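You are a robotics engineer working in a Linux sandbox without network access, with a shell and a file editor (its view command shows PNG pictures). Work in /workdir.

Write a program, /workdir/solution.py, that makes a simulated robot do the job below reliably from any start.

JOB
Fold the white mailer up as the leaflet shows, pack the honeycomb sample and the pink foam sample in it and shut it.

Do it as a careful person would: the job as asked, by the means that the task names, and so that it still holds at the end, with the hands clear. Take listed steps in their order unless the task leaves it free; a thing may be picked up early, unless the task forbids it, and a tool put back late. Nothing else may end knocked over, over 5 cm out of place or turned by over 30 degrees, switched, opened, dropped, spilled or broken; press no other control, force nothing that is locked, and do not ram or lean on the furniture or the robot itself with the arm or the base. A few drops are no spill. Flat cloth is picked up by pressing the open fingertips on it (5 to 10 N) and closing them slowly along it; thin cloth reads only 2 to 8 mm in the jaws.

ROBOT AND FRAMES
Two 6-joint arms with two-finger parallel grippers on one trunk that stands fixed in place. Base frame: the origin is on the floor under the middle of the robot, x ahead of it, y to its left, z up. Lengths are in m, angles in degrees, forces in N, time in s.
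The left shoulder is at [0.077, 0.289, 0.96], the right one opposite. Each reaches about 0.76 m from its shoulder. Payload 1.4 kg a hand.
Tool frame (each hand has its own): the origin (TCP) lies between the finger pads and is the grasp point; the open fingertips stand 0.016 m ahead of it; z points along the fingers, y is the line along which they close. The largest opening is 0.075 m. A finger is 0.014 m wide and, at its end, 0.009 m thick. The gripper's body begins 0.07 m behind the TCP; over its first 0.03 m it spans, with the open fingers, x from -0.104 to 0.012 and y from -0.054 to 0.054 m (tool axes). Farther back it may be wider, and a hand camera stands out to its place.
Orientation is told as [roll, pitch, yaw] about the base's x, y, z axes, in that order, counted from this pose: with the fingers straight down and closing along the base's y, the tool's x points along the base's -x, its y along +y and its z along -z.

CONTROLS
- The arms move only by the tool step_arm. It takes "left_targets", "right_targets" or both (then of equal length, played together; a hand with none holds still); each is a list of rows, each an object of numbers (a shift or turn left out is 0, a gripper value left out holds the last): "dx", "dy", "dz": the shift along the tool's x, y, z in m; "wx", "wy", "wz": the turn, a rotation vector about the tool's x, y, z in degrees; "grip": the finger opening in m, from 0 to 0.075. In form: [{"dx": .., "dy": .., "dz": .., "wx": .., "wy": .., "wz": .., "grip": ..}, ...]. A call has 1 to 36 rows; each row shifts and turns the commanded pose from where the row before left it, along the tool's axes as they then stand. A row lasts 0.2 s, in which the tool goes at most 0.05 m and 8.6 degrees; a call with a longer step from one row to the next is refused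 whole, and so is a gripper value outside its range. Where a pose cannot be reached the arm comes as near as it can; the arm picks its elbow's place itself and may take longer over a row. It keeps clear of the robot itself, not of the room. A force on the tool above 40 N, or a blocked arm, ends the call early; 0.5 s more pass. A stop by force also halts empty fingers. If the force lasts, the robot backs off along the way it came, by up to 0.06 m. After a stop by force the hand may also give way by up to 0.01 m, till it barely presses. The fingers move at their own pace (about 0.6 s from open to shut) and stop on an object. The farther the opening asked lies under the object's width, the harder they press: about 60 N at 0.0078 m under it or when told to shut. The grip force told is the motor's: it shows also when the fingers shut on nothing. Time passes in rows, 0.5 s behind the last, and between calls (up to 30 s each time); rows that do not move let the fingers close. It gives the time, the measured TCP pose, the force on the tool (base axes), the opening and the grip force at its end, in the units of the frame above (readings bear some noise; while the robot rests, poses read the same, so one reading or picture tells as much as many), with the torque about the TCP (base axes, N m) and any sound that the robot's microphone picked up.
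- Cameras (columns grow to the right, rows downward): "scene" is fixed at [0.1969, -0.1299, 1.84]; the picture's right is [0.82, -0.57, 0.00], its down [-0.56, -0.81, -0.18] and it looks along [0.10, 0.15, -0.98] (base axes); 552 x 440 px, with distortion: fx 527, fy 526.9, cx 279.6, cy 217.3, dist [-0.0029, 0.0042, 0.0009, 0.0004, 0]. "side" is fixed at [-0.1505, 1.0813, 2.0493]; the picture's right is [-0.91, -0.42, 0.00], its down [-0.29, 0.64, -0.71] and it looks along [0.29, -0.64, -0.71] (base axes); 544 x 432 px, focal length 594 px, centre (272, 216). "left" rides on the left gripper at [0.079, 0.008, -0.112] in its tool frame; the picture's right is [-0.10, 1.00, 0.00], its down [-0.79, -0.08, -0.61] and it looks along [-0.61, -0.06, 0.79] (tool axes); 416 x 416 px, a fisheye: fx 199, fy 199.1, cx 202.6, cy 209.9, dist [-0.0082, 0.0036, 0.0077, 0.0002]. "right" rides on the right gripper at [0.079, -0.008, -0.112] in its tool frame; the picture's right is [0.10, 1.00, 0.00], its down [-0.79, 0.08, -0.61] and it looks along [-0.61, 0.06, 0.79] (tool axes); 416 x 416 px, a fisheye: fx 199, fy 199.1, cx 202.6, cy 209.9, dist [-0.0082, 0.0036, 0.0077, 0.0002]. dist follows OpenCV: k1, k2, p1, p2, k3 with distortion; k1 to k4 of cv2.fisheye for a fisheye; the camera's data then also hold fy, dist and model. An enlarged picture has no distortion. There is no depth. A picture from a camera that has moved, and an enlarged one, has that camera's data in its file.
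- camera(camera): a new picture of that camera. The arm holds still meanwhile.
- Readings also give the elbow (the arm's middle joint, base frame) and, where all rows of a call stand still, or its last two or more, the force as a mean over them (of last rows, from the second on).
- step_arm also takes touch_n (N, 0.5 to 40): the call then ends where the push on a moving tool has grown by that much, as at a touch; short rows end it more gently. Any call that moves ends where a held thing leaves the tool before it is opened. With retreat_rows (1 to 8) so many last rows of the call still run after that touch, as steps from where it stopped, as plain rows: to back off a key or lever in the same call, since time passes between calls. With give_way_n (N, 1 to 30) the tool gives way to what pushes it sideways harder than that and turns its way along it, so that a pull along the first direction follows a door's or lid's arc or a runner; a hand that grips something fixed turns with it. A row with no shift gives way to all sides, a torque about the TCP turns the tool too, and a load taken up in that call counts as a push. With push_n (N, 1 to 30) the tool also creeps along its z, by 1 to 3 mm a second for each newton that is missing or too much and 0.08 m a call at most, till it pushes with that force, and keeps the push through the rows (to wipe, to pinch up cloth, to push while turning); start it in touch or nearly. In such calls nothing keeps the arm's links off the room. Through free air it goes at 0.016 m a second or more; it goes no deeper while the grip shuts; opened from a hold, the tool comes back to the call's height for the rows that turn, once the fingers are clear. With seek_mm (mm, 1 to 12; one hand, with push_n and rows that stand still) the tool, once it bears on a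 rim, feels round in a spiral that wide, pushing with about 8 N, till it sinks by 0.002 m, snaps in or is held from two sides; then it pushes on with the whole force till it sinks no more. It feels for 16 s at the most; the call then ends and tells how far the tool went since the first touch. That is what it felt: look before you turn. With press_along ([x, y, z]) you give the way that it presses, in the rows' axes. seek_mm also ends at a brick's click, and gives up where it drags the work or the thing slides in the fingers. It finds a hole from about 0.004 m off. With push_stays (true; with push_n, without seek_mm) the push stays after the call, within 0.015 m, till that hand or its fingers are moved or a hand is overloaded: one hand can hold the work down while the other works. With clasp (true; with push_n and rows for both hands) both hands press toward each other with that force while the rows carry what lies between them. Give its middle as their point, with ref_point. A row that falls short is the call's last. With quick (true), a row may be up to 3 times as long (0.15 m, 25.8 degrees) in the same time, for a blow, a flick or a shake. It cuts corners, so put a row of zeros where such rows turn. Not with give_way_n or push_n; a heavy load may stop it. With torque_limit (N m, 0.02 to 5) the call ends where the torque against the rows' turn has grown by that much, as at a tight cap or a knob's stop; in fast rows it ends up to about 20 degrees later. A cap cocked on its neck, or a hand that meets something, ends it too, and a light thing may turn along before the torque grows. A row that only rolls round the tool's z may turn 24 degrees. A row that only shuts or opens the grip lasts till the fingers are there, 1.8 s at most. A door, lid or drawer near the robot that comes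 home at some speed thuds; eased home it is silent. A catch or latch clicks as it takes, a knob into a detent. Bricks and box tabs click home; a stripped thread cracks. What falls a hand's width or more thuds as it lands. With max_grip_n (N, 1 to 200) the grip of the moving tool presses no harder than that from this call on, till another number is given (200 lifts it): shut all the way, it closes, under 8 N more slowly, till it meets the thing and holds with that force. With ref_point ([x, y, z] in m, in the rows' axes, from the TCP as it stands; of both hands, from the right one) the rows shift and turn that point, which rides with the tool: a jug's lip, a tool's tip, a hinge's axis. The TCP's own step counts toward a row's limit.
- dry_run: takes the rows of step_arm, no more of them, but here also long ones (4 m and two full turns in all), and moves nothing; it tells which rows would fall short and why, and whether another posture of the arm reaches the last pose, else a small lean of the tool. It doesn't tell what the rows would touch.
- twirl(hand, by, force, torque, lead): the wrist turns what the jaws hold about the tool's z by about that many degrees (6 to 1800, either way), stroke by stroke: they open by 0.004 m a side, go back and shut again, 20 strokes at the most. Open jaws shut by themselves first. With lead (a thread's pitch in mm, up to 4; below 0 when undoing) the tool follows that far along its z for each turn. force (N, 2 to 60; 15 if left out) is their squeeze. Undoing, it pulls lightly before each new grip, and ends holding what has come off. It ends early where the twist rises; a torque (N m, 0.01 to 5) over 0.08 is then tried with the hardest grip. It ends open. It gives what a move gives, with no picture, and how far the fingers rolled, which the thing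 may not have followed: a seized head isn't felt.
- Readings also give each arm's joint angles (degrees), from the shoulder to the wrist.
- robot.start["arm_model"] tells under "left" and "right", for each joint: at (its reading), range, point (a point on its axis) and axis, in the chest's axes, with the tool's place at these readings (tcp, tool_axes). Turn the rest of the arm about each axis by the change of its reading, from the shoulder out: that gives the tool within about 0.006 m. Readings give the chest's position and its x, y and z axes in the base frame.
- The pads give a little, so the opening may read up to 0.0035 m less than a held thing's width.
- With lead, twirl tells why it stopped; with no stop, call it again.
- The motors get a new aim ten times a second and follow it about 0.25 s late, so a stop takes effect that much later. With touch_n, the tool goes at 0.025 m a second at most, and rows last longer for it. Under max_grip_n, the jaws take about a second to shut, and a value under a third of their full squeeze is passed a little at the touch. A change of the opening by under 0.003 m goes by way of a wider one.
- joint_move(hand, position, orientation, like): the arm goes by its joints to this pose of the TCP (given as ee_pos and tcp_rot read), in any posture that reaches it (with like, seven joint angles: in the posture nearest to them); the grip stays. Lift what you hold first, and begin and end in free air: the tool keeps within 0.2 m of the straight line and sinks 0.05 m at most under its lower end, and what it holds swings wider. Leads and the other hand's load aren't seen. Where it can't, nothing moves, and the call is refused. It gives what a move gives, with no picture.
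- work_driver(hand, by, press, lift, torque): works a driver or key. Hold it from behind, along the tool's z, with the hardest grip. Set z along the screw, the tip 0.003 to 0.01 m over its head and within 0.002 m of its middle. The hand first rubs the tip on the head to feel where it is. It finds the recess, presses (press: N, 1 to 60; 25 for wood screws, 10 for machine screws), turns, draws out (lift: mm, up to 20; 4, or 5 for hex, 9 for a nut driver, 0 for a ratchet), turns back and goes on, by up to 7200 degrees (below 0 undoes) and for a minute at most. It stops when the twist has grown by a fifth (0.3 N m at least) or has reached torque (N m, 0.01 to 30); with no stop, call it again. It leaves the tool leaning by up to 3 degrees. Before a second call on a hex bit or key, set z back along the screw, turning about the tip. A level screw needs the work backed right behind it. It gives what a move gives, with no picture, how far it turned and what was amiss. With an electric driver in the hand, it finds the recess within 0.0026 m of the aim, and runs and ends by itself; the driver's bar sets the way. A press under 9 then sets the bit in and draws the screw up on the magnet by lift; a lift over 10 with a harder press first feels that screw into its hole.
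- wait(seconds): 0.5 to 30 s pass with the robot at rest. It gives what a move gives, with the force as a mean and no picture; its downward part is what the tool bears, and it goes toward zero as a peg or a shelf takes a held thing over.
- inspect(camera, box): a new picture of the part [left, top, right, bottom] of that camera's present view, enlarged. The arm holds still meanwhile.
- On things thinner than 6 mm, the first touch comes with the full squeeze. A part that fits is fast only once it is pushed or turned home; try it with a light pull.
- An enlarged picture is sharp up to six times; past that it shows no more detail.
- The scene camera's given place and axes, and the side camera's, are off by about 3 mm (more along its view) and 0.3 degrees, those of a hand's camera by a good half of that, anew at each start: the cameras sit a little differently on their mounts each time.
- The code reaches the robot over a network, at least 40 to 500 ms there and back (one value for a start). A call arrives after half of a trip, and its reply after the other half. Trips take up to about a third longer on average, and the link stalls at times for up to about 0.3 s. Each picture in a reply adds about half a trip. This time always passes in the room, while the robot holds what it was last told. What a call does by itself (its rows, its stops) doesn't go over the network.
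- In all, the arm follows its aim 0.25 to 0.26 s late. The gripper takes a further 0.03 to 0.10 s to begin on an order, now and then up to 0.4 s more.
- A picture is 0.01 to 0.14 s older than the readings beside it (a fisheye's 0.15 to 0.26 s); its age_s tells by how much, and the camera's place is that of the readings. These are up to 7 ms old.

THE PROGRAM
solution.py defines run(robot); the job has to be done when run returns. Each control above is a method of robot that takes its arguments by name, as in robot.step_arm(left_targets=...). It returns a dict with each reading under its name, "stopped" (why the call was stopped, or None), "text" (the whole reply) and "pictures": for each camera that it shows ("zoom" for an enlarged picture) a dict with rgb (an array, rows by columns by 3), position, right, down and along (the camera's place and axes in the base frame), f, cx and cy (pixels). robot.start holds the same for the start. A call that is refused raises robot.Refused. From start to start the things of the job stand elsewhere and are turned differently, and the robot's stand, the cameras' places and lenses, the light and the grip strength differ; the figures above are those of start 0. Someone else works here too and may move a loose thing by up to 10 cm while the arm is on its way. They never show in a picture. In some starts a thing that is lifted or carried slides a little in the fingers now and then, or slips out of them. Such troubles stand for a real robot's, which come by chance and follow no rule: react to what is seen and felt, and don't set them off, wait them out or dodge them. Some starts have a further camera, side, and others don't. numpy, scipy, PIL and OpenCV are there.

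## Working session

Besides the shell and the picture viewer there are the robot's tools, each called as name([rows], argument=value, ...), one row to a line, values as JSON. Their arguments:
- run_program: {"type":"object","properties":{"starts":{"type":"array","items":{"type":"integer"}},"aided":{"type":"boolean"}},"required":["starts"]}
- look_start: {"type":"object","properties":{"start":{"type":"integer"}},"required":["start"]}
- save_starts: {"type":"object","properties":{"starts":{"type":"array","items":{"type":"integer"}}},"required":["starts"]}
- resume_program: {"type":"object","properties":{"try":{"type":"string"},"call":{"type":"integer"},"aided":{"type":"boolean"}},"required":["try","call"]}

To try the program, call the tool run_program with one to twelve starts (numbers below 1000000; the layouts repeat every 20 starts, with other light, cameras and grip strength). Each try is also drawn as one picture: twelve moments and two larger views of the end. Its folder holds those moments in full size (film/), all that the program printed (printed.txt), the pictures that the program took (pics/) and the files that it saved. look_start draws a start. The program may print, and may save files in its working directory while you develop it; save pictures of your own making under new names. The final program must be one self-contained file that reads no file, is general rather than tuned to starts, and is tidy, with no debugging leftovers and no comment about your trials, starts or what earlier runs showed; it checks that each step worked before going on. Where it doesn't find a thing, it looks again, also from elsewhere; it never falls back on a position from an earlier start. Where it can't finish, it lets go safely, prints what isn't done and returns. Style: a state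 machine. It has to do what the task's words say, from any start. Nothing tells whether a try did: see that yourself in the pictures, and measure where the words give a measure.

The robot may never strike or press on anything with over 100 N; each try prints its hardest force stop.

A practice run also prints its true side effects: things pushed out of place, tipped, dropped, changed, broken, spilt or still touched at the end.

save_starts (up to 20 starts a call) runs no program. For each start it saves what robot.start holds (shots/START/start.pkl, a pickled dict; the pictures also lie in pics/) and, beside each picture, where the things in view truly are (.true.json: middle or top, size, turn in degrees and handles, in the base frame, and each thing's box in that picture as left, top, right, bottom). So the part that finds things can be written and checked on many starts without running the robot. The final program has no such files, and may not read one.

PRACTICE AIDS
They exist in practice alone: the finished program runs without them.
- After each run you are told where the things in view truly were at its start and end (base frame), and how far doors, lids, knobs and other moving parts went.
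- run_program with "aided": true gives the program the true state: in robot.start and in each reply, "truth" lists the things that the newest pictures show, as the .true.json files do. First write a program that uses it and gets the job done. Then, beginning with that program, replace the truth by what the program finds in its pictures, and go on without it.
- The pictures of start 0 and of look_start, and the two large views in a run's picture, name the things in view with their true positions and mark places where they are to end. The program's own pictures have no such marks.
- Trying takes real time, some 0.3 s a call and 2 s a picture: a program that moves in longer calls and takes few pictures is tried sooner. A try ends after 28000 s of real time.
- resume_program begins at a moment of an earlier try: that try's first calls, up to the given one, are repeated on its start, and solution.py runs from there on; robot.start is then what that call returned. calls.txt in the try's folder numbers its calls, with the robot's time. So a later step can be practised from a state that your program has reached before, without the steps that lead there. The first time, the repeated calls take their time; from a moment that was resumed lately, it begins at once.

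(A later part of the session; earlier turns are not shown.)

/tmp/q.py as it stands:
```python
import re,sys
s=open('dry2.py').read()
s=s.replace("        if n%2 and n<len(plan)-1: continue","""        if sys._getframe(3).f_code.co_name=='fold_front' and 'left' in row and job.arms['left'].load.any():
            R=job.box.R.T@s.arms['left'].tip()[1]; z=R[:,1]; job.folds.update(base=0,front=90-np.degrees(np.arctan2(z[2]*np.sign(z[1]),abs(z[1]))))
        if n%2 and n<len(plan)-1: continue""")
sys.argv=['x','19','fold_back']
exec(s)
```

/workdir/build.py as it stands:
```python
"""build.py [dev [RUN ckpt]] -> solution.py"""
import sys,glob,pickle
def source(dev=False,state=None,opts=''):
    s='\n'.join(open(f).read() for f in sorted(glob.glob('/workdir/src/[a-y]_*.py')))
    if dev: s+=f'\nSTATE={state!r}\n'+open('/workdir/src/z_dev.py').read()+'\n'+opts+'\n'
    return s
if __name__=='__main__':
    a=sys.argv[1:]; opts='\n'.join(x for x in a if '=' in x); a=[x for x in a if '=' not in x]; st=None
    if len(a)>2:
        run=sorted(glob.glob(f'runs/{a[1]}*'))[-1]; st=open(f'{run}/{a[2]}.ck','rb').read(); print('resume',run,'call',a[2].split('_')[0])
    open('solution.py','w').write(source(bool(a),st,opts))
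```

```bash
cd /workdir && OMP_NUM_THREADS=1 PYTHONPATH=.:$PYTHONPATH python /tmp/q.py | cut -c1-200
```

```text
  survey 1256 /2 {'r': '96..100 83..83 90..90 -34..-31'}   
  tip_blank 1347 /14  l.body/tuck=-1@10 l.body/lid=1@12 l.body/left_wing=1@13  
  tip_blank 1349 /12  l.body/tuck=0@0  
  fold_front 1377 /12 {'l': '72..137 13..85 42..61 -73..-53'} l.body/lid=-1@11 l.wrist/lid=-1@10 l.wrist/tuck=-1@10 l.body/back=4@11  MISS 1
  fold_front 1380 /15 {'l': '72..147 -1..85 42..67 -73..-50'} l.body/back=5@0 l.body/lid=-1@0 l.wrist/lid=-1@0 l.wrist/tuck=-1@0  
```

```bash
cd /workdir && python build.py dev
```

```text
(no output)
```

run_program(starts=[0,1,2,3,4,6,8,9,11,12,13,19], aided=true)

```text
start 0: the program ran to its end; ended at 1513 s after 592 calls; force stops 0; side effects: none; picture: runs/064_start0/film.png
truly, at the start (base frame, m): white mailer middle [0.282, 0.13, 0.741], turned -78.0 degrees; honeycomb sample middle [0.477, -0.117, 0.749], turned -173.0 degrees; white mailer inside top [0.286, 0.131, 0.743], turned -78.0 degrees; pink foam sample middle [0.349, -0.198, 0.748], turned -133.0 degrees; white mailer back wall middle [0.361, 0.147, 0.741], turned to -0.0 degrees (shut 90.0, open 0.0); white mailer front wall middle [0.203, 0.114, 0.741], turned to 0.0 degrees (shut 90.0, open 0.0); white mailer right back ear middle [0.383, 0.031, 0.741], turned to 0.0 degrees (shut 90.0, open 0.0); white mailer right outer wall middle [0.308, 0.005, 0.741], turned to -0.0 degrees (shut 90.0, open 0.0); white mailer lid middle [0.439, 0.163, 0.741], turned to -0.0 degrees (shut 90.0, open 0.0); white mailer right wall top middle [0.314, -0.027, 0.741], turned to -0.0 degrees (shut 90.0, open 0.0); white mailer left back ear middle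 [0.336, 0.261, 0.741], turned to 0.0 degrees (shut 90.0, open 0.0); white mailer right front ear middle [0.228, -0.001, 0.741], turned to -0.0 degrees (shut 90.0, open 0.0); white mailer left outer wall middle [0.256, 0.255, 0.741], turned to -0.0 degrees (shut 90.0, open 0.0); white mailer right lid wing middle [0.461, 0.057, 0.741], turned to 0.0 degrees (shut 90.0, open 0.0); white mailer left front ear middle [0.18, 0.229, 0.741], turned to -0.0 degrees (shut 90.0, open 0.0); white mailer right inner wall middle [0.321, -0.059, 0.741], turned to -0.0 degrees (shut 90.0, open 0.0)
truly, at the end (base frame, m): white mailer middle [0.389, 0.112, 0.741], turned -89.0 degrees; honeycomb sample middle [0.392, 0.114, 0.752], turned -88.0 degrees; white mailer inside top [0.393, 0.112, 0.743], turned -89.0 degrees; white mailer left wall top middle [0.387, 0.207, 0.801], turned to 82.1 degrees (shut 90.0, open 0.0); white mailer right wall top middle [0.391, 0.017, 0.801], turned to 81.3 degrees (shut 90.0, open 0.0); white mailer left outer wall middle [0.387, 0.211, 0.771], turned to 89.6 degrees (shut 90.0, open 0.0); white mailer right outer wall middle [0.391, 0.014, 0.771], turned to 89.6 degrees (shut 90.0, open 0.0); white mailer left front ear middle [0.358, 0.206, 0.77], turned to 89.4 degrees (shut 90.0, open 0.0); white mailer left inner wall middle [0.387, 0.203, 0.773], turned to 97.1 degrees (shut 90.0, open 0.0); white mailer left lid wing middle [0.388, 0.197, 0.778], turned to 95.5 degrees (shut 90.0, open 0.0); white mailer right inner wall middle [0.391, 0.021, 0.773], turned to 97.9 degrees (shut 90.0, open 0.0); white mailer right front ear middle [0.362, 0.016, 0.77], turned to 89.4 degrees (shut 90.0, open 0.0); white mailer left back ear middle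 [0.415, 0.208, 0.769], turned to 89.5 degrees (shut 90.0, open 0.0); white mailer right back ear middle [0.419, 0.018, 0.769], turned to 89.5 degrees (shut 90.0, open 0.0); white mailer right lid wing middle [0.392, 0.027, 0.777], turned to 95.0 degrees (shut 90.0, open 0.0); white mailer lid middle [0.39, 0.112, 0.799], turned to 90.9 degrees (shut 90.0, open 0.0)
truly, parts that move: white mailer back wall turns from 90 (shut) to 0 (open) degrees: -0 at the start, -0 to 138.3 on the way, 90.9 at the end; white mailer front wall turns from 90 (shut) to 0 (open) degrees: 0 at the start, 0 to 146.3 on the way, 89.1 at the end; white mailer right back ear turns from 90 (shut) to 0 (open) degrees: 0 at the start, -5.5 to 141.7 on the way, 89.5 at the end; white mailer right outer wall turns from 90 (shut) to 0 (open) degrees: -0 at the start, -0.1 to 90.4 on the way, 89.6 at the end; white mailer lid turns from 90 (shut) to 0 (open) degrees: -0 at the start, -3.7 to 91.8 on the way, 90.9 at the end; white mailer right wall top turns from 90 (shut) to 0 (open) degrees: -0 at the start, -0 to 99.1 on the way, 81.3 at the end; white mailer left back ear turns from 90 (shut) to 0 (open) degrees: 0 at the start, -1.1 to 140.8 on the way, 89.5 at the end; white mailer right front ear turns from 90 (shut) to 0 (open) degrees: -0 at the start, -22.9 to 143.1 on the way, 89.4 at the end
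END None {'place_blank': 3}

start 1: the program ran to its end; ended at 1615 s after 636 calls; force stops 0; side effects: none; picture: runs/064_start1/film.png
truly, at the start (base frame, m): white mailer middle [0.375, 0.073, 0.741], turned -99.0 degrees; honeycomb sample middle [0.36, -0.284, 0.749], turned 16.0 degrees; white mailer inside top [0.379, 0.072, 0.743], turned -99.0 degrees; pink foam sample middle [0.5, -0.159, 0.748], turned -178.0 degrees; white mailer right inner wall middle [0.345, -0.118, 0.741], turned to -0.0 degrees (shut 90.0, open 0.0); white mailer right wall top middle [0.35, -0.086, 0.741], turned to -0.0 degrees (shut 90.0, open 0.0); white mailer right outer wall middle [0.355, -0.054, 0.741], turned to -0.0 degrees (shut 90.0, open 0.0); white mailer right back ear middle [0.435, -0.056, 0.741], turned to 0.0 degrees (shut 90.0, open 0.0); white mailer front wall middle [0.295, 0.086, 0.741], turned to 0.0 degrees (shut 90.0, open 0.0); white mailer right front ear middle [0.278, -0.031, 0.741], turned to -0.0 degrees (shut 90.0, open 0.0); white mailer right lid wing middle [0.516, -0.059, 0.741], turned to 0.0 degrees (shut 90.0, open 0.0); white mailer left front ear middle [0.314, 0.201, 0.741], turned to -0.0 degrees (shut 90.0, open 0.0); white mailer left outer wall middle [0.395, 0.199, 0.741], turned to -0.0 degrees (shut 90.0, open 0.0); white mailer back wall middle [0.455, 0.06, 0.741], turned to -0.0 degrees (shut 90.0, open 0.0); white mailer left wall top middle [0.4, 0.232, 0.741], turned to -0.0 degrees (shut 90.0, open 0.0); white mailer left back ear middle [0.472, 0.176, 0.741], turned to 0.0 degrees (shut 90.0, open 0.0)
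truly, at the end (base frame, m): white mailer middle [0.387, 0.111, 0.741], turned -87.0 degrees; honeycomb sample middle [0.394, 0.119, 0.752], turned 94.0 degrees; white mailer inside top [0.391, 0.111, 0.743], turned -87.0 degrees; pink foam sample middle [0.392, 0.117, 0.769], turned -86.0 degrees; white mailer right wall top middle [0.392, 0.016, 0.801], turned to 82.0 degrees (shut 90.0, open 0.0); white mailer left wall top middle [0.382, 0.206, 0.801], turned to 85.3 degrees (shut 90.0, open 0.0); white mailer right outer wall middle [0.392, 0.013, 0.771], turned to 89.6 degrees (shut 90.0, open 0.0); white mailer left outer wall middle [0.381, 0.209, 0.771], turned to 89.5 degrees (shut 90.0, open 0.0); white mailer right front ear middle [0.363, 0.014, 0.77], turned to 89.4 degrees (shut 90.0, open 0.0); white mailer left front ear middle [0.352, 0.204, 0.77], turned to 89.4 degrees (shut 90.0, open 0.0); white mailer right inner wall middle [0.392, 0.02, 0.773], turned to 97.2 degrees (shut 90.0, open 0.0); white mailer left inner wall middle [0.382, 0.202, 0.772], turned to 94.0 degrees (shut 90.0, open 0.0); white mailer right lid wing middle [0.394, 0.025, 0.778], turned to 93.4 degrees (shut 90.0, open 0.0); white mailer left lid wing middle [0.385, 0.196, 0.778], turned to 96.2 degrees (shut 90.0, open 0.0); white mailer right back ear middle [0.422, 0.018, 0.77], turned to 89.4 degrees (shut 90.0, open 0.0); white mailer left back ear middle [0.411, 0.208, 0.77], turned to 89.4 degrees (shut 90.0, open 0.0)
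truly, parts that move: white mailer right inner wall turns from 90 (shut) to 0 (open) degrees: -0 at the start, -0 to 111.1 on the way, 97.2 at the end; white mailer right wall top turns from 90 (shut) to 0 (open) degrees: -0 at the start, -0 to 98.1 on the way, 82 at the end; white mailer right outer wall turns from 90 (shut) to 0 (open) degrees: -0 at the start, -0.1 to 90.3 on the way, 89.6 at the end; white mailer right back ear turns from 90 (shut) to 0 (open) degrees: 0 at the start, -5.6 to 139.8 on the way, 89.4 at the end; white mailer front wall turns from 90 (shut) to 0 (open) degrees: 0 at the start, 0 to 144.2 on the way, 89.1 at the end; white mailer right front ear turns from 90 (shut) to 0 (open) degrees: -0 at the start, -17.4 to 149.9 on the way, 89.4 at the end; white mailer right lid wing turns from 90 (shut) to 0 (open) degrees: 0 at the start, -7.4 to 156.4 on the way, 93.4 at the end; white mailer left front ear turns from 90 (shut) to 0 (open) degrees: -0 at the start, -17.4 to 145.4 on the way, 89.4 at the end
END None {'place_blank': 3, 'shut_lid': 3}

start 2: the program ran to its end; ended at 1551 s after 629 calls; force stops 1, the hardest at 46 N; side effects: none; picture: runs/064_start2/film.png
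truly, at the start (base frame, m): white mailer middle [0.472, 0.02, 0.741], turned -71.0 degrees; honeycomb sample middle [0.426, -0.273, 0.749], turned -38.0 degrees; white mailer inside top [0.475, 0.022, 0.743], turned -71.0 degrees; pink foam sample middle [0.578, -0.295, 0.748], turned -157.0 degrees; white mailer left inner wall middle [0.408, 0.202, 0.741], turned to -0.0 degrees (shut 90.0, open 0.0); white mailer left wall top middle [0.418, 0.172, 0.741], turned to -0.0 degrees (shut 90.0, open 0.0); white mailer left outer wall middle [0.429, 0.141, 0.741], turned to -0.0 degrees (shut 90.0, open 0.0); white mailer left back ear middle [0.508, 0.158, 0.741], turned to 0.0 degrees (shut 90.0, open 0.0); white mailer left front ear middle [0.358, 0.105, 0.741], turned to -0.0 degrees (shut 90.0, open 0.0); white mailer left lid wing middle [0.587, 0.176, 0.741], turned to 0.0 degrees (shut 90.0, open 0.0)
truly, at the end (base frame, m): white mailer middle [0.354, 0.225, 0.741], turned -85.0 degrees; honeycomb sample middle [0.426, -0.273, 0.749], turned -38.0 degrees; white mailer inside top [0.358, 0.225, 0.743], turned -85.0 degrees; pink foam sample middle [0.578, -0.295, 0.748], turned -157.0 degrees; white mailer left lid wing middle [0.395, 0.337, 0.85], turned to -0.9 degrees (shut 90.0, open 0.0); white mailer left wall top middle [0.346, 0.32, 0.8], turned to 93.1 degrees (shut 90.0, open 0.0); white mailer left outer wall middle [0.346, 0.323, 0.771], turned to 89.5 degrees (shut 90.0, open 0.0); white mailer left front ear middle [0.317, 0.317, 0.77], turned to 89.4 degrees (shut 90.0, open 0.0); white mailer left inner wall middle [0.346, 0.316, 0.771], turned to 86.2 degrees (shut 90.0, open 0.0); white mailer right inner wall middle [0.371,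 0.033, 0.743], turned to 0.4 degrees (shut 90.0, open 0.0); white mailer left back ear middle [0.376, 0.322, 0.77], turned to 89.4 degrees (shut 90.0, open 0.0); white mailer right lid wing middle [0.413, 0.121, 0.851], turned to -0.9 degrees (shut 90.0, open 0.0); white mailer right wall top middle [0.368, 0.065, 0.742], turned to 0.5 degrees (shut 90.0, open 0.0); white mailer right outer wall middle [0.365, 0.098, 0.742], turned to 0.7 degrees (shut 90.0, open 0.0); white mailer right back ear middle [0.392, 0.131, 0.77], turned to 85.0 degrees (shut 90.0, open 0.0); white mailer right front ear middle [0.333, 0.126, 0.77], turned to 85.4 degrees (shut 90.0, open 0.0)
truly, parts that move: white mailer left inner wall turns from 90 (shut) to 0 (open) degrees: -0 at the start, -0 to 110.7 on the way, 86.2 at the end; white mailer left wall top turns from 90 (shut) to 0 (open) degrees: -0 at the start, -0.2 to 99.2 on the way, 93.1 at the end; white mailer left outer wall turns from 90 (shut) to 0 (open) degrees: -0 at the start, -0 to 90.4 on the way, 89.5 at the end; white mailer left back ear turns from 90 (shut) to 0 (open) degrees: 0 at the start, -1.2 to 138.7 on the way, 89.4 at the end; white mailer left front ear turns from 90 (shut) to 0 (open) degrees: -0 at the start, -14.4 to 145.6 on the way, 89.4 at the end; white mailer left lid wing turns from 90 (shut) to 0 (open) degrees: 0 at the start, -3.6 to 11.5 on the way, -0.9 at the end; white mailer right front ear turns from 90 (shut) to 0 (open) degrees: -0 at the start, -14.4 to 145.2 on the way, 85.4 at the end; white mailer front wall turns from 90 (shut) to 0 (open) degrees: 0 at the start, 0 to 143.3 on the way, 89.9 at the end
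fold_side left: stopped in row 6 (left hand): the force on the tool passed its limit at 46 N (the readings are from after the stop); the commanded pose is now the measured one
fold_side left: the front wall is not in the jaws
fold_side left: the mailer is not to be seen
fold_side left: the mailer is not to be seen
fold_side left: the mailer is not to be seen
fold_side left: the mailer is not to be seen
END fold_side left {'fold_side left': 7}

start 3: the program ran to its end; ended at 1291 s after 595 calls; force stops 0; side effects: none; picture: runs/064_start3/film.png
truly, at the start (base frame, m): white mailer middle [0.307, 0.084, 0.741], turned -82.0 degrees; honeycomb sample middle [0.266, -0.246, 0.749], turned 96.0 degrees; white mailer inside top [0.311, 0.084, 0.743], turned -82.0 degrees; pink foam sample middle [0.395, -0.238, 0.748], turned -124.0 degrees; white mailer back wall middle [0.388, 0.095, 0.741], turned to -0.0 degrees (shut 90.0, open 0.0); white mailer front wall middle [0.227, 0.072, 0.741], turned to 0.0 degrees (shut 90.0, open 0.0); white mailer left outer wall middle [0.289, 0.21, 0.741], turned to -0.0 degrees (shut 90.0, open 0.0); white mailer right outer wall middle [0.326, -0.043, 0.741], turned to -0.0 degrees (shut 90.0, open 0.0); white mailer left back ear middle [0.369, 0.211, 0.741], turned to 0.0 degrees (shut 90.0, open 0.0); white mailer right back ear middle [0.403, -0.021, 0.741], turned to 0.0 degrees (shut 90.0, open 0.0); white mailer lid middle [0.466, 0.107, 0.741], turned to -0.0 degrees (shut 90.0, open 0.0); white mailer left front ear middle [0.212, 0.188, 0.741], turned to -0.0 degrees (shut 90.0, open 0.0); white mailer right front ear middle [0.246, -0.044, 0.741], turned to -0.0 degrees (shut 90.0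, open 0.0); white mailer left wall top middle [0.284, 0.243, 0.741], turned to -0.0 degrees (shut 90.0, open 0.0); white mailer right wall top middle [0.331, -0.076, 0.741], turned to -0.0 degrees (shut 90.0, open 0.0); white mailer left lid wing middle [0.451, 0.214, 0.741], turned to 0.0 degrees (shut 90.0, open 0.0)
truly, at the end (base frame, m): white mailer middle [0.39, 0.126, 0.741], turned -86.0 degrees; honeycomb sample middle [0.391, 0.128, 0.752], turned 95.0 degrees; white mailer inside top [0.394, 0.127, 0.743], turned -86.0 degrees; pink foam sample middle [0.394, 0.13, 0.769], turned -85.0 degrees; white mailer left wall top middle [0.382, 0.221, 0.801], turned to 83.4 degrees (shut 90.0, open 0.0); white mailer right wall top middle [0.397, 0.031, 0.801], turned to 81.5 degrees (shut 90.0, open 0.0); white mailer left outer wall middle [0.382, 0.225, 0.771], turned to 89.6 degrees (shut 90.0, open 0.0); white mailer right outer wall middle [0.397, 0.028, 0.771], turned to 89.6 degrees (shut 90.0, open 0.0); white mailer left front ear middle [0.353, 0.219, 0.77], turned to 89.4 degrees (shut 90.0, open 0.0); white mailer left inner wall middle [0.383, 0.217, 0.773], turned to 95.9 degrees (shut 90.0, open 0.0); white mailer left lid wing middle [0.385, 0.211, 0.778], turned to 96.2 degrees (shut 90.0, open 0.0); white mailer left back ear middle [0.411, 0.223, 0.769], turned to 89.5 degrees (shut 90.0, open 0.0); white mailer right inner wall middle [0.397, 0.035, 0.773], turned to 97.7 degrees (shut 90.0, open 0.0); white mailer right lid wing middle [0.398, 0.042, 0.778], turned to 96.3 degrees (shut 90.0, open 0.0); white mailer right back ear middle [0.426, 0.034, 0.769], turned to 89.5 degrees (shut 90.0, open 0.0); white mailer lid middle [0.391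, 0.126, 0.799], turned to 90.8 degrees (shut 90.0, open 0.0)
truly, parts that move: white mailer back wall turns from 90 (shut) to 0 (open) degrees: -0 at the start, -0 to 138.4 on the way, 90.7 at the end; white mailer front wall turns from 90 (shut) to 0 (open) degrees: 0 at the start, 0 to 145.8 on the way, 89.1 at the end; white mailer left outer wall turns from 90 (shut) to 0 (open) degrees: -0 at the start, -0 to 90.4 on the way, 89.6 at the end; white mailer right outer wall turns from 90 (shut) to 0 (open) degrees: -0 at the start, -0.1 to 90.4 on the way, 89.6 at the end; white mailer left back ear turns from 90 (shut) to 0 (open) degrees: 0 at the start, -1.2 to 142.8 on the way, 89.5 at the end; white mailer right back ear turns from 90 (shut) to 0 (open) degrees: 0 at the start, -5.5 to 141.8 on the way, 89.5 at the end; white mailer lid turns from 90 (shut) to 0 (open) degrees: -0 at the start, -3.3 to 92 on the way, 90.8 at the end; white mailer left front ear turns from 90 (shut) to 0 (open) degrees: -0 at the start, -21.7 to 145.1 on the way, 89.4 at the end
END None {}

start 4: the program ran to its end; ended at 1493 s after 696 calls; force stops 0; side effects: none; picture: runs/064_start4/film.png
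truly, at the start (base frame, m): white mailer middle [0.45, 0.091, 0.741], turned -93.0 degrees; honeycomb sample middle [0.439, -0.214, 0.749], turned 53.0 degrees; white mailer inside top [0.454, 0.091, 0.743], turned -93.0 degrees; pink foam sample middle [0.571, -0.188, 0.748], turned -37.0 degrees; white mailer front wall middle [0.369, 0.095, 0.741], turned to 0.0 degrees (shut 90.0, open 0.0); white mailer right front ear middle [0.365, -0.022, 0.741], turned to -0.0 degrees (shut 90.0, open 0.0); white mailer left front ear middle [0.377, 0.213, 0.741], turned to -0.0 degrees (shut 90.0, open 0.0); white mailer right outer wall middle [0.444, -0.037, 0.741], turned to -0.0 degrees (shut 90.0, open 0.0); white mailer left outer wall middle [0.457, 0.219, 0.741], turned to -0.0 degrees (shut 90.0, open 0.0); white mailer right wall top middle [0.442, -0.069, 0.741], turned to -0.0 degrees (shut 90.0, open 0.0); white mailer left wall top middle [0.458, 0.252, 0.741], turned to -0.0 degrees (shut 90.0, open 0.0); white mailer back wall middle [0.531, 0.087, 0.741], turned to -0.0 degrees (shut 90.0, open 0.0); white mailer right inner wall middle [0.44, -0.101, 0.741], turned to -0.0 degrees (shut 90.0, open 0.0); white mailer left inner wall middle [0.46, 0.284, 0.741], turned to -0.0 degrees (shut 90.0, open 0.0); white mailer right back ear middle [0.524, -0.03, 0.741], turned to 0.0 degrees (shut 90.0, open 0.0); white mailer left back ear middle [0.535, 0.204, 0.741], turned to 0.0 degrees (shut 90.0, open 0.0)
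truly, at the end (base frame, m): white mailer middle [0.389, 0.124, 0.741], turned -84.0 degrees; honeycomb sample middle [0.389, 0.125, 0.752], turned 97.0 degrees; white mailer inside top [0.393, 0.125, 0.743], turned -84.0 degrees; pink foam sample middle [0.389, 0.124, 0.769], turned 98.0 degrees; white mailer left wall top middle [0.379, 0.219, 0.801], turned to 82.3 degrees (shut 90.0, open 0.0); white mailer right wall top middle [0.399, 0.03, 0.801], turned to 80.7 degrees (shut 90.0, open 0.0); white mailer left outer wall middle [0.378, 0.222, 0.771], turned to 89.6 degrees (shut 90.0, open 0.0); white mailer right outer wall middle [0.4, 0.027, 0.771], turned to 89.6 degrees (shut 90.0, open 0.0); white mailer left lid wing middle [0.379, 0.209, 0.783], turned to 94.9 degrees (shut 90.0, open 0.0); white mailer left front ear middle [0.35, 0.216, 0.77], turned to 89.4 degrees (shut 90.0, open 0.0); white mailer right front ear middle [0.37, 0.027, 0.77], turned to 89.4 degrees (shut 90.0, open 0.0); white mailer right lid wing middle [0.397, 0.039, 0.783], turned to 94.2 degrees (shut 90.0, open 0.0); white mailer left inner wall middle [0.379, 0.215, 0.773], turned to 97.0 degrees (shut 90.0, open 0.0); white mailer right inner wall middle [0.399, 0.034, 0.773], turned to 98.5 degrees (shut 90.0, open 0.0); white mailer left back ear middle [0.407, 0.222, 0.769], turned to 89.5 degrees (shut 90.0, open 0.0); white mailer right back ear middle [0.428, 0.033, 0.769], turned to 89.5 degrees (shut 90.0, open 0.0)
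truly, parts that move: white mailer front wall turns from 90 (shut) to 0 (open) degrees: 0 at the start, 0 to 143.4 on the way, 89.3 at the end; white mailer right front ear turns from 90 (shut) to 0 (open) degrees: -0 at the start, -14.6 to 139 on the way, 89.4 at the end; white mailer left front ear turns from 90 (shut) to 0 (open) degrees: -0 at the start, -14.6 to 140.8 on the way, 89.4 at the end; white mailer right outer wall turns from 90 (shut) to 0 (open) degrees: -0 at the start, -0.1 to 90 on the way, 89.6 at the end; white mailer left outer wall turns from 90 (shut) to 0 (open) degrees: -0 at the start, -0 to 90.3 on the way, 89.6 at the end; white mailer right wall top turns from 90 (shut) to 0 (open) degrees: -0 at the start, -0 to 98.2 on the way, 80.7 at the end; white mailer left wall top turns from 90 (shut) to 0 (open) degrees: -0 at the start, -0 to 97.6 on the way, 82.3 at the end; white mailer back wall turns from 90 (shut) to 0 (open) degrees: -0 at the start, -0 to 138.2 on the way, 90.7 at the end
fold_side right: the front wall is not in the jaws
END None {'fold_side right': 3}

start 6: the program ran to its end; ended at 1581 s after 721 calls; force stops 0; side effects: none; picture: runs/064_start6/film.png
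truly, at the start (base frame, m): white mailer middle [0.373, 0.12, 0.741], turned -64.0 degrees; honeycomb sample middle [0.34, -0.236, 0.749], turned -135.0 degrees; white mailer inside top [0.376, 0.122, 0.743], turned -64.0 degrees; pink foam sample middle [0.511, -0.169, 0.748], turned -63.0 degrees; white mailer front wall middle [0.3, 0.085, 0.741], turned to 0.0 degrees (shut 90.0, open 0.0); white mailer left front ear middle [0.25, 0.192, 0.741], turned to -0.0 degrees (shut 90.0, open 0.0); white mailer right front ear middle [0.351, -0.02, 0.741], turned to -0.0 degrees (shut 90.0, open 0.0); white mailer left outer wall middle [0.317, 0.236, 0.741], turned to -0.0 degrees (shut 90.0, open 0.0); white mailer back wall middle [0.446, 0.155, 0.741], turned to -0.0 degrees (shut 90.0, open 0.0); white mailer right outer wall middle [0.428, 0.004, 0.741], turned to -0.0 degrees (shut 90.0, open 0.0); white mailer left wall top middle [0.303, 0.265, 0.741], turned to -0.0 degrees (shut 90.0, open 0.0); white mailer right wall top middle [0.442, -0.025, 0.741], turned to -0.0 degrees (shut 90.0, open 0.0); white mailer left back ear middle [0.394, 0.26, 0.741], turned to 0.0 degrees (shut 90.0, open 0.0); white mailer right back ear middle [0.495, 0.048, 0.741], turned to 0.0 degrees (shut 90.0, open 0.0); white mailer left inner wall middle [0.29, 0.294, 0.741], turned to -0.0 degrees (shut 90.0, open 0.0); white mailer right inner wall middle [0.456, -0.054, 0.741], turned to -0.0 degrees (shut 90.0, open 0.0)
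truly, at the end (base frame, m): white mailer middle [0.379, 0.115, 0.741], turned -84.0 degrees; honeycomb sample middle [0.383, 0.119, 0.752], turned -85.0 degrees; pink foam sample middle [0.381, 0.122, 0.769], turned -85.0 degrees; white mailer right wall top middle [0.388, 0.02, 0.801], turned to 89.6 degrees (shut 90.0, open 0.0); white mailer left wall top middle [0.37, 0.21, 0.801], turned to 82.4 degrees (shut 90.0, open 0.0); white mailer right outer wall middle [0.388, 0.017, 0.771], turned to 89.5 degrees (shut 90.0, open 0.0); white mailer left outer wall middle [0.369, 0.213, 0.771], turned to 89.6 degrees (shut 90.0, open 0.0); white mailer right front ear middle [0.359, 0.017, 0.77], turned to 89.4 degrees (shut 90.0, open 0.0); white mailer right inner wall middle [0.388, 0.024, 0.772], turned to 89.7 degrees (shut 90.0, open 0.0); white mailer right lid wing middle [0.388, 0.031, 0.78], turned to 95.6 degrees (shut 90.0, open 0.0); white mailer left lid wing middle [0.372, 0.201, 0.78], turned to 91.8 degrees (shut 90.0, open 0.0); white mailer left inner wall middle [0.37, 0.206, 0.773], turned to 96.8 degrees (shut 90.0, open 0.0); white mailer left front ear middle [0.34, 0.207, 0.77], turned to 89.4 degrees (shut 90.0, open 0.0); white mailer left back ear middle [0.399, 0.212, 0.77], turned to 89.4 degrees (shut 90.0, open 0.0); white mailer lid middle [0.381, 0.115, 0.802], turned to 89.2 degrees (shut 90.0, open 0.0); white mailer tuck flap middle [0.331, 0.11, 0.777], turned to 90.1 degrees (shut 90.0, open 0.0)
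truly, parts that move: white mailer front wall turns from 90 (shut) to 0 (open) degrees: 0 at the start, 0 to 142.7 on the way, 89.1 at the end; white mailer left front ear turns from 90 (shut) to 0 (open) degrees: -0 at the start, -13.2 to 149.4 on the way, 89.4 at the end; white mailer right front ear turns from 90 (shut) to 0 (open) degrees: -0 at the start, -13.2 to 148.5 on the way, 89.4 at the end; white mailer left outer wall turns from 90 (shut) to 0 (open) degrees: -0 at the start, -0 to 90.4 on the way, 89.6 at the end; white mailer back wall turns from 90 (shut) to 0 (open) degrees: -0 at the start, -0 to 138.2 on the way, 89.6 at the end; white mailer right outer wall turns from 90 (shut) to 0 (open) degrees: -0 at the start, -0.1 to 90.3 on the way, 89.5 at the end; white mailer left wall top turns from 90 (shut) to 0 (open) degrees: -0 at the start, -0 to 98.7 on the way, 82.4 at the end; white mailer right wall top turns from 90 (shut) to 0 (open) degrees: -0 at the start, -0 to 98.5 on the way, 89.6 at the end
END None {'fold_side right': 4}

start 8: the program ran to its end; ended at 1541 s after 600 calls; force stops 0; side effects: none; picture: runs/064_start8/film.png
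truly, at the start (base frame, m): white mailer middle [0.336, 0.141, 0.741], turned -88.0 degrees; honeycomb sample middle [0.268, -0.16, 0.749], turned -103.0 degrees; white mailer inside top [0.34, 0.141, 0.743], turned -88.0 degrees; pink foam sample middle [0.372, -0.289, 0.748], turned 164.0 degrees; white mailer front wall middle [0.255, 0.138, 0.741], turned to 0.0 degrees (shut 90.0, open 0.0); white mailer right inner wall middle [0.343, -0.052, 0.741], turned to -0.0 degrees (shut 90.0, open 0.0); white mailer right wall top middle [0.342, -0.02, 0.741], turned to -0.0 degrees (shut 90.0, open 0.0); white mailer right front ear middle [0.261, 0.021, 0.741], turned to -0.0 degrees (shut 90.0, open 0.0); white mailer right outer wall middle [0.34, 0.013, 0.741], turned to -0.0 degrees (shut 90.0, open 0.0); white mailer back wall middle [0.417, 0.143, 0.741], turned to -0.0 degrees (shut 90.0, open 0.0); white mailer right back ear middle [0.42, 0.026, 0.741], turned to 0.0 degrees (shut 90.0, open 0.0); white mailer left front ear middle [0.253, 0.255, 0.741], turned to -0.0 degrees (shut 90.0, open 0.0); white mailer left outer wall middle [0.332, 0.269, 0.741], turned to -0.0 degrees (shut 90.0, open 0.0); white mailer left back ear middle [0.412, 0.261, 0.741], turned to 0.0 degrees (shut 90.0, open 0.0); white mailer left wall top middle [0.331, 0.301, 0.741], turned to -0.0 degrees (shut 90.0, open 0.0); white mailer lid middle [0.497, 0.146, 0.741], turned to -0.0 degrees (shut 90.0, open 0.0)
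truly, at the end (base frame, m): white mailer middle [0.376, 0.119, 0.741], turned -87.0 degrees; honeycomb sample middle [0.381, 0.122, 0.752], turned -86.0 degrees; white mailer inside top [0.38, 0.119, 0.743], turned -87.0 degrees; pink foam sample middle [0.381, 0.122, 0.769], turned -87.0 degrees; white mailer left wall top middle [0.371, 0.214, 0.801], turned to 80.9 degrees (shut 90.0, open 0.0); white mailer right wall top middle [0.381, 0.023, 0.801], turned to 81.4 degrees (shut 90.0, open 0.0); white mailer left outer wall middle [0.371, 0.217, 0.771], turned to 89.6 degrees (shut 90.0, open 0.0); white mailer right outer wall middle [0.381, 0.02, 0.771], turned to 89.6 degrees (shut 90.0, open 0.0); white mailer left front ear middle [0.342, 0.212, 0.77], turned to 89.4 degrees (shut 90.0, open 0.0); white mailer right front ear middle [0.351, 0.022, 0.77], turned to 89.4 degrees (shut 90.0, open 0.0); white mailer left inner wall middle [0.371, 0.21, 0.773], turned to 98.3 degrees (shut 90.0, open 0.0); white mailer left lid wing middle [0.372, 0.203, 0.781], turned to 96.4 degrees (shut 90.0, open 0.0); white mailer right inner wall middle [0.38, 0.027, 0.773], turned to 97.8 degrees (shut 90.0, open 0.0); white mailer right lid wing middle [0.381, 0.034, 0.781], turned to 94.9 degrees (shut 90.0, open 0.0); white mailer left back ear middle [0.4, 0.215, 0.77], turned to 89.4 degrees (shut 90.0, open 0.0); white mailer right back ear middle [0.409, 0.025, 0.77], turned to 89.4 degrees (shut 90.0, open 0.0)
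truly, parts that move: white mailer front wall turns from 90 (shut) to 0 (open) degrees: 0 at the start, 0 to 143.3 on the way, 89.2 at the end; white mailer right inner wall turns from 90 (shut) to 0 (open) degrees: -0 at the start, -0 to 111.3 on the way, 97.8 at the end; white mailer right wall top turns from 90 (shut) to 0 (open) degrees: -0 at the start, -0 to 98.7 on the way, 81.4 at the end; white mailer right front ear turns from 90 (shut) to 0 (open) degrees: -0 at the start, -14.5 to 147.7 on the way, 89.4 at the end; white mailer right outer wall turns from 90 (shut) to 0 (open) degrees: -0 at the start, -0.1 to 90.3 on the way, 89.6 at the end; white mailer back wall turns from 90 (shut) to 0 (open) degrees: -0 at the start, -0 to 138.2 on the way, 90.1 at the end; white mailer right back ear turns from 90 (shut) to 0 (open) degrees: 0 at the start, -5.3 to 140.1 on the way, 89.4 at the end; white mailer left front ear turns from 90 (shut) to 0 (open) degrees: -0 at the start, -14.5 to 144.7 on the way, 89.4 at the end
END None {}

start 9: the program ran to its end; ended at 1112 s after 506 calls; force stops 0; side effects: none; picture: runs/064_start9/film.png
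truly, at the start (base frame, m): white mailer middle [0.285, 0.219, 0.741], turned -82.0 degrees; honeycomb sample middle [0.294, -0.115, 0.749], turned 53.0 degrees; white mailer inside top [0.289, 0.219, 0.743], turned -82.0 degrees; pink foam sample middle [0.484, 0.035, 0.748], turned 161.0 degrees; white mailer left back ear middle [0.346, 0.347, 0.741], turned to 0.0 degrees (shut 90.0, open 0.0); white mailer back wall middle [0.365, 0.231, 0.741], turned to -0.0 degrees (shut 90.0, open 0.0); glue pot middle [0.546, -0.5, 1.009], turned 90.0 degrees; white mailer left lid wing middle [0.428, 0.35, 0.741], turned to 0.0 degrees (shut 90.0, open 0.0); white mailer lid middle [0.444, 0.242, 0.741], turned to -0.0 degrees (shut 90.0, open 0.0); rubber stamp middle [0.496, -0.68, 1.003], turned -90.0 degrees; white mailer left outer wall middle [0.266, 0.345, 0.741], turned to -0.0 degrees (shut 90.0, open 0.0); white mailer left wall top middle [0.261, 0.378, 0.741], turned to -0.0 degrees (shut 90.0, open 0.0); white mailer tuck flap middle [0.518, 0.254, 0.741], turned to -0.0 degrees (shut 90.0, open 0.0); white mailer left inner wall middle [0.256, 0.409, 0.741], turned to -0.0 degrees (shut 90.0, open 0.0); white mailer right back ear middle [0.381, 0.114, 0.741], turned to 0.0 degrees (shut 90.0, open 0.0); white mailer right lid wing middle [0.46, 0.135, 0.741], turned to 0.0 degrees (shut 90.0, open 0.0)
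truly, at the end (base frame, m): white mailer middle [0.388, 0.093, 0.741], turned -86.0 degrees; honeycomb sample middle [0.281, -0.103, 0.749], turned -1.0 degrees; white mailer inside top [0.392, 0.093, 0.743], turned -86.0 degrees; pink foam sample middle [0.524, -0.063, 0.748], turned -121.0 degrees; white mailer right front ear middle [0.365, -0.004, 0.77], turned to 89.4 degrees (shut 90.0, open 0.0); white mailer left lid wing middle [0.44, 0.205, 0.85], turned to -0.0 degrees (shut 90.0, open 0.0); white mailer right wall top middle [0.394, -0.002, 0.801], turned to 80.6 degrees (shut 90.0, open 0.0); white mailer right outer wall middle [0.395, -0.006, 0.771], turned to 89.6 degrees (shut 90.0, open 0.0); white mailer right inner wall middle [0.394, 0.002, 0.773], turned to 98.6 degrees (shut 90.0, open 0.0); white mailer left wall top middle [0.381, 0.188, 0.801], turned to 80.0 degrees (shut 90.0, open 0.0); white mailer left outer wall middle [0.381, 0.191, 0.771], turned to 89.6 degrees (shut 90.0, open 0.0); white mailer right back ear middle [0.425, 0.0, 0.771], turned to 89.4 degrees (shut 90.0, open 0.0); white mailer left front ear middle [0.352, 0.186, 0.77], turned to 89.4 degrees (shut 90.0, open 0.0); white mailer left inner wall middle [0.382, 0.184, 0.773], turned to 99.2 degrees (shut 90.0, open 0.0); white mailer left back ear middle [0.412, 0.19, 0.771], turned to 89.4 degrees (shut 90.0, open 0.0); white mailer front wall middle [0.336, 0.089, 0.771], turned to 88.8 degrees (shut 90.0, open 0.0)
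truly, parts that move: white mailer left back ear turns from 90 (shut) to 0 (open) degrees: 0 at the start, -1.2 to 143.3 on the way, 89.4 at the end; white mailer back wall turns from 90 (shut) to 0 (open) degrees: -0 at the start, -0 to 138.4 on the way, 85.7 at the end; white mailer left lid wing turns from 90 (shut) to 0 (open) degrees: 0 at the start, -0.3 to 11.8 on the way, -0 at the end; white mailer lid turns from 90 (shut) to 0 (open) degrees: -0 at the start, -1.8 to 14.1 on the way, 0.3 at the end; white mailer left outer wall turns from 90 (shut) to 0 (open) degrees: -0 at the start, -0 to 90.3 on the way, 89.6 at the end; white mailer left wall top turns from 90 (shut) to 0 (open) degrees: -0 at the start, -0 to 94 on the way, 80 at the end; white mailer tuck flap turns from 90 (shut) to 0 (open) degrees: -0 at the start, -0 to 3.1 on the way, 1 at the end; white mailer left inner wall turns from 90 (shut) to 0 (open) degrees: -0 at the start, -0 to 109.4 on the way, 99.2 at the end
END pack honeycomb {'pack honeycomb': 7}

start 11: the program ran to its end; ended at 594 s after 274 calls; force stops 0; side effects: none; picture: runs/064_start11/film.png
truly, at the start (base frame, m): white mailer middle [0.275, 0.092, 0.741], turned -108.0 degrees; honeycomb sample middle [0.278, -0.309, 0.749], turned -87.0 degrees; white mailer inside top [0.279, 0.091, 0.743], turned -108.0 degrees; pink foam sample middle [0.494, -0.243, 0.748], turned 66.0 degrees; white mailer back wall middle [0.352, 0.068, 0.741], turned to -0.0 degrees (shut 90.0, open 0.0); white mailer front wall middle [0.198, 0.117, 0.741], turned to 0.0 degrees (shut 90.0, open 0.0); white mailer left back ear middle [0.387, 0.18, 0.741], turned to 0.0 degrees (shut 90.0, open 0.0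); white mailer left outer wall middle [0.314, 0.214, 0.741], turned to -0.0 degrees (shut 90.0, open 0.0); white mailer lid middle [0.428, 0.043, 0.741], turned to -0.0 degrees (shut 90.0, open 0.0); white mailer right back ear middle [0.315, -0.044, 0.741], turned to 0.0 degrees (shut 90.0, open 0.0); white mailer right outer wall middle [0.236, -0.03, 0.741], turned to -0.0 degrees (shut 90.0, open 0.0); white mailer left wall top middle [0.324, 0.245, 0.741], turned to -0.0 degrees (shut 90.0, open 0.0); white mailer left front ear middle [0.235, 0.228, 0.741], turned to -0.0 degrees (shut 90.0, open 0.0); white mailer left lid wing middle [0.461, 0.147, 0.741], turned to 0.0 degrees (shut 90.0, open 0.0); white mailer right front ear middle [0.164, 0.004, 0.741], turned to -0.0 degrees (shut 90.0, open 0.0); white mailer right lid wing middle [0.395, -0.06, 0.741], turned to 0.0 degrees (shut 90.0, open 0.0)
truly, at the end (base frame, m): white mailer middle [0.302, 0.203, 0.742], turned -82.0 degrees; honeycomb sample middle [0.278, -0.309, 0.749], turned -87.0 degrees; white mailer inside top [0.306, 0.203, 0.743], turned -82.0 degrees; pink foam sample middle [0.494, -0.243, 0.748], turned 66.0 degrees; white mailer left inner wall middle [0.275, 0.394, 0.742], turned to -0.0 degrees (shut 90.0, open 0.0); white mailer right inner wall middle [0.328, 0.012, 0.742], turned to -0.0 degrees (shut 90.0, open 0.0); white mailer left wall top middle [0.28, 0.362, 0.742], turned to 0.4 degrees (shut 90.0, open 0.0); white mailer right wall top middle [0.324, 0.043, 0.742], turned to 0.3 degrees (shut 90.0, open 0.0); white mailer left outer wall middle [0.284, 0.329, 0.742], turned to 0.0 degrees (shut 90.0, open 0.0); white mailer right outer wall middle [0.319, 0.076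, 0.742], turned to 0.0 degrees (shut 90.0, open 0.0); white mailer left front ear middle [0.207, 0.308, 0.742], turned to 0.0 degrees (shut 90.0, open 0.0); white mailer right front ear middle [0.239, 0.075, 0.742], turned to 0.0 degrees (shut 90.0, open 0.0); white mailer left back ear middle [0.364, 0.33, 0.742], turned to 0.1 degrees (shut 90.0, open 0.0); white mailer right back ear middle [0.397, 0.097, 0.742], turned to 0.1 degrees (shut 90.0, open 0.0); white mailer left lid wing middle [0.446, 0.332, 0.742], turned to 0.1 degrees (shut 90.0, open 0.0); white mailer right lid wing middle [0.476, 0.117, 0.742], turned to 0.1 degrees (shut 90.0, open 0.0)
truly, parts that move: white mailer back wall turns from 90 (shut) to 0 (open) degrees: -0 at the start, -0 to -0 on the way, 0 at the end; white mailer front wall turns from 90 (shut) to 0 (open) degrees: 0 at the start, 0 to 0.2 on the way, 0.2 at the end; white mailer left back ear turns from 90 (shut) to 0 (open) degrees: 0 at the start, 0 to 0.1 on the way, 0.1 at the end; white mailer left outer wall turns from 90 (shut) to 0 (open) degrees: -0 at the start, -0 to -0 on the way, 0 at the end; white mailer lid turns from 90 (shut) to 0 (open) degrees: -0 at the start, -0.1 to -0 on the way, -0 at the end; white mailer right back ear turns from 90 (shut) to 0 (open) degrees: 0 at the start, 0 to 0.1 on the way, 0.1 at the end; white mailer right outer wall turns from 90 (shut) to 0 (open) degrees: -0 at the start, -0 to -0 on the way, 0 at the end; white mailer left wall top turns from 90 (shut) to 0 (open) degrees: -0 at the start, -0 to 0.5 on the way, 0.4 at the end
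END lift_back {'lift_back': 7}

start 12: the program ran to its end; ended at 1433 s after 664 calls; force stops 0; side effects: none; picture: runs/064_start12/film.png
truly, at the start (base frame, m): white mailer middle [0.37, 0.199, 0.741], turned -115.0 degrees; honeycomb sample middle [0.368, -0.232, 0.749], turned -121.0 degrees; white mailer inside top [0.374, 0.198, 0.743], turned -115.0 degrees; pink foam sample middle [0.492, -0.073, 0.748], turned -169.0 degrees; white mailer front wall middle [0.297, 0.233, 0.741], turned to 0.0 degrees (shut 90.0, open 0.0); white mailer back wall middle [0.444, 0.166, 0.741], turned to -0.0 degrees (shut 90.0, open 0.0); white mailer right front ear middle [0.249, 0.126, 0.741], turned to -0.0 degrees (shut 90.0, open 0.0); white mailer right outer wall middle [0.317, 0.083, 0.741], turned to -0.0 degrees (shut 90.0, open 0.0); white mailer left front ear middle [0.346, 0.339, 0.741], turned to -0.0 degrees (shut 90.0, open 0.0); white mailer left outer wall middle [0.423, 0.316, 0.741], turned to -0.0 degrees (shut 90.0, open 0.0); white mailer right wall top middle [0.303, 0.053, 0.741], turned to -0.0 degrees (shut 90.0, open 0.0); white mailer right back ear middle [0.393, 0.06, 0.741], turned to 0.0 degrees (shut 90.0, open 0.0); white mailer left back ear middle [0.491, 0.273, 0.741], turned to 0.0 degrees (shut 90.0, open 0.0); white mailer left wall top middle [0.437, 0.346, 0.741], turned to -0.0 degrees (shut 90.0, open 0.0); white mailer right inner wall middle [0.29, 0.024, 0.741], turned to -0.0 degrees (shut 90.0, open 0.0); white mailer lid middle [0.516, 0.133, 0.741], turned to -0.0 degrees (shut 90.0, open 0.0)
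truly, at the end (base frame, m): white mailer middle [0.379, 0.112, 0.741], turned -85.0 degrees; honeycomb sample middle [0.382, 0.113, 0.752], turned -86.0 degrees; white mailer inside top [0.383, 0.112, 0.743], turned -85.0 degrees; pink foam sample middle [0.465, 0.079, 0.748], turned -85.0 degrees; white mailer left wall top middle [0.37, 0.206, 0.8], turned to 92.2 degrees (shut 90.0, open 0.0); white mailer right wall top middle [0.387, 0.017, 0.801], turned to 81.2 degrees (shut 90.0, open 0.0); white mailer left outer wall middle [0.37, 0.21, 0.771], turned to 89.5 degrees (shut 90.0, open 0.0); white mailer right outer wall middle [0.388, 0.013, 0.771], turned to 89.6 degrees (shut 90.0, open 0.0); white mailer left lid wing middle [0.375, 0.197, 0.781], turned to 95.3 degrees (shut 90.0, open 0.0); white mailer left back ear middle [0.401, 0.209, 0.771], turned to 89.4 degrees (shut 90.0, open 0.0); white mailer left inner wall middle [0.371, 0.203, 0.772], turned to 87.1 degrees (shut 90.0, open 0.0); white mailer left front ear middle [0.341, 0.204, 0.77], turned to 89.4 degrees (shut 90.0, open 0.0); white mailer right inner wall middle [0.387, 0.021, 0.773], turned to 98.0 degrees (shut 90.0, open 0.0); white mailer right front ear middle [0.358, 0.014, 0.77], turned to 89.4 degrees (shut 90.0, open 0.0); white mailer right lid wing middle [0.39, 0.027, 0.781], turned to 95.3 degrees (shut 90.0, open 0.0); white mailer right back ear middle [0.418, 0.02, 0.771], turned to 89.4 degrees (shut 90.0, open 0.0)
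truly, parts that move: white mailer front wall turns from 90 (shut) to 0 (open) degrees: 0 at the start, 0 to 142.8 on the way, 89.4 at the end; white mailer back wall turns from 90 (shut) to 0 (open) degrees: -0 at the start, -0 to 138.2 on the way, 87.2 at the end; white mailer right front ear turns from 90 (shut) to 0 (open) degrees: -0 at the start, -13.4 to 145.5 on the way, 89.4 at the end; white mailer right outer wall turns from 90 (shut) to 0 (open) degrees: -0 at the start, -0.1 to 90.3 on the way, 89.6 at the end; white mailer left front ear turns from 90 (shut) to 0 (open) degrees: -0 at the start, -13.4 to 143.8 on the way, 89.4 at the end; white mailer left outer wall turns from 90 (shut) to 0 (open) degrees: -0 at the start, -0 to 90.3 on the way, 89.5 at the end; white mailer right wall top turns from 90 (shut) to 0 (open) degrees: -0 at the start, -0 to 98.2 on the way, 81.2 at the end; white mailer right back ear turns from 90 (shut) to 0 (open) degrees: 0 at the start, -5.3 to 143.2 on the way, 89.4 at the end
END None {'place_blank': 3}

start 13: the program ran to its end; ended at 1676 s after 702 calls; force stops 1, the hardest at 40 N; side effects: none; picture: runs/064_start13/film.png
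truly, at the start (base frame, m): white mailer middle [0.28, 0.195, 0.741], turned -65.0 degrees; honeycomb sample middle [0.282, -0.213, 0.749], turned -83.0 degrees; white mailer inside top [0.284, 0.196, 0.743], turned -65.0 degrees; pink foam sample middle [0.462, -0.171, 0.748], turned 97.0 degrees; white mailer back wall middle [0.354, 0.229, 0.741], turned to -0.0 degrees (shut 90.0, open 0.0); white mailer right back ear middle [0.402, 0.122, 0.741], turned to 0.0 degrees (shut 90.0, open 0.0); white mailer right outer wall middle [0.334, 0.079, 0.741], turned to -0.0 degrees (shut 90.0, open 0.0); white mailer lid middle [0.425, 0.263, 0.741], turned to -0.0 degrees (shut 90.0, open 0.0); white mailer right lid wing middle [0.472, 0.164, 0.741], turned to 0.0 degrees (shut 90.0, open 0.0); white mailer right wall top middle [0.348, 0.049, 0.741], turned to -0.0 degrees (shut 90.0, open 0.0); white mailer front wall middle [0.207, 0.161, 0.741], turned to 0.0 degrees (shut 90.0, open 0.0); white mailer right front ear middle [0.258, 0.055, 0.741], turned to -0.0 degrees (shut 90.0, open 0.0); white mailer right inner wall middle [0.362, 0.02, 0.741], turned to -0.0 degrees (shut 90.0, open 0.0); white mailer left back ear middle [0.303, 0.335, 0.741], turned to 0.0 degrees (shut 90.0, open 0.0); white mailer tuck flap middle [0.494, 0.295, 0.741], turned to -0.0 degrees (shut 90.0, open 0.0); white mailer left outer wall middle [0.226, 0.311, 0.741], turned to -0.0 degrees (shut 90.0, open 0.0)
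truly, at the end (base frame, m): white mailer middle [0.379, 0.129, 0.741], turned -93.0 degrees; honeycomb sample middle [0.397, 0.127, 0.752], turned 87.0 degrees; white mailer inside top [0.383, 0.129, 0.743], turned -93.0 degrees; pink foam sample middle [0.4, 0.128, 0.769], turned 86.0 degrees; white mailer left wall top middle [0.385, 0.224, 0.801], turned to 82.4 degrees (shut 90.0, open 0.0); white mailer right wall top middle [0.373, 0.034, 0.801], turned to 81.8 degrees (shut 90.0, open 0.0); white mailer left outer wall middle [0.385, 0.227, 0.771], turned to 89.6 degrees (shut 90.0, open 0.0); white mailer right outer wall middle [0.373, 0.031, 0.771], turned to 89.6 degrees (shut 90.0, open 0.0); white mailer right lid wing middle [0.372, 0.043, 0.787], turned to 92.9 degrees (shut 90.0, open 0.0); white mailer left lid wing middle [0.382, 0.214, 0.787], turned to 95.2 degrees (shut 90.0, open 0.0); white mailer left front ear middle [0.355, 0.226, 0.77], turned to 89.4 degrees (shut 90.0, open 0.0); white mailer right front ear middle [0.344, 0.036, 0.77], turned to 89.4 degrees (shut 90.0, open 0.0); white mailer left inner wall middle [0.385, 0.22, 0.773], turned to 96.8 degrees (shut 90.0, open 0.0); white mailer right inner wall middle [0.374, 0.038, 0.773], turned to 97.4 degrees (shut 90.0, open 0.0); white mailer left back ear middle [0.413, 0.222, 0.769], turned to 89.5 degrees (shut 90.0, open 0.0); white mailer right back ear middle [0.402, 0.032, 0.769], turned to 89.5 degrees (shut 90.0, open 0.0)
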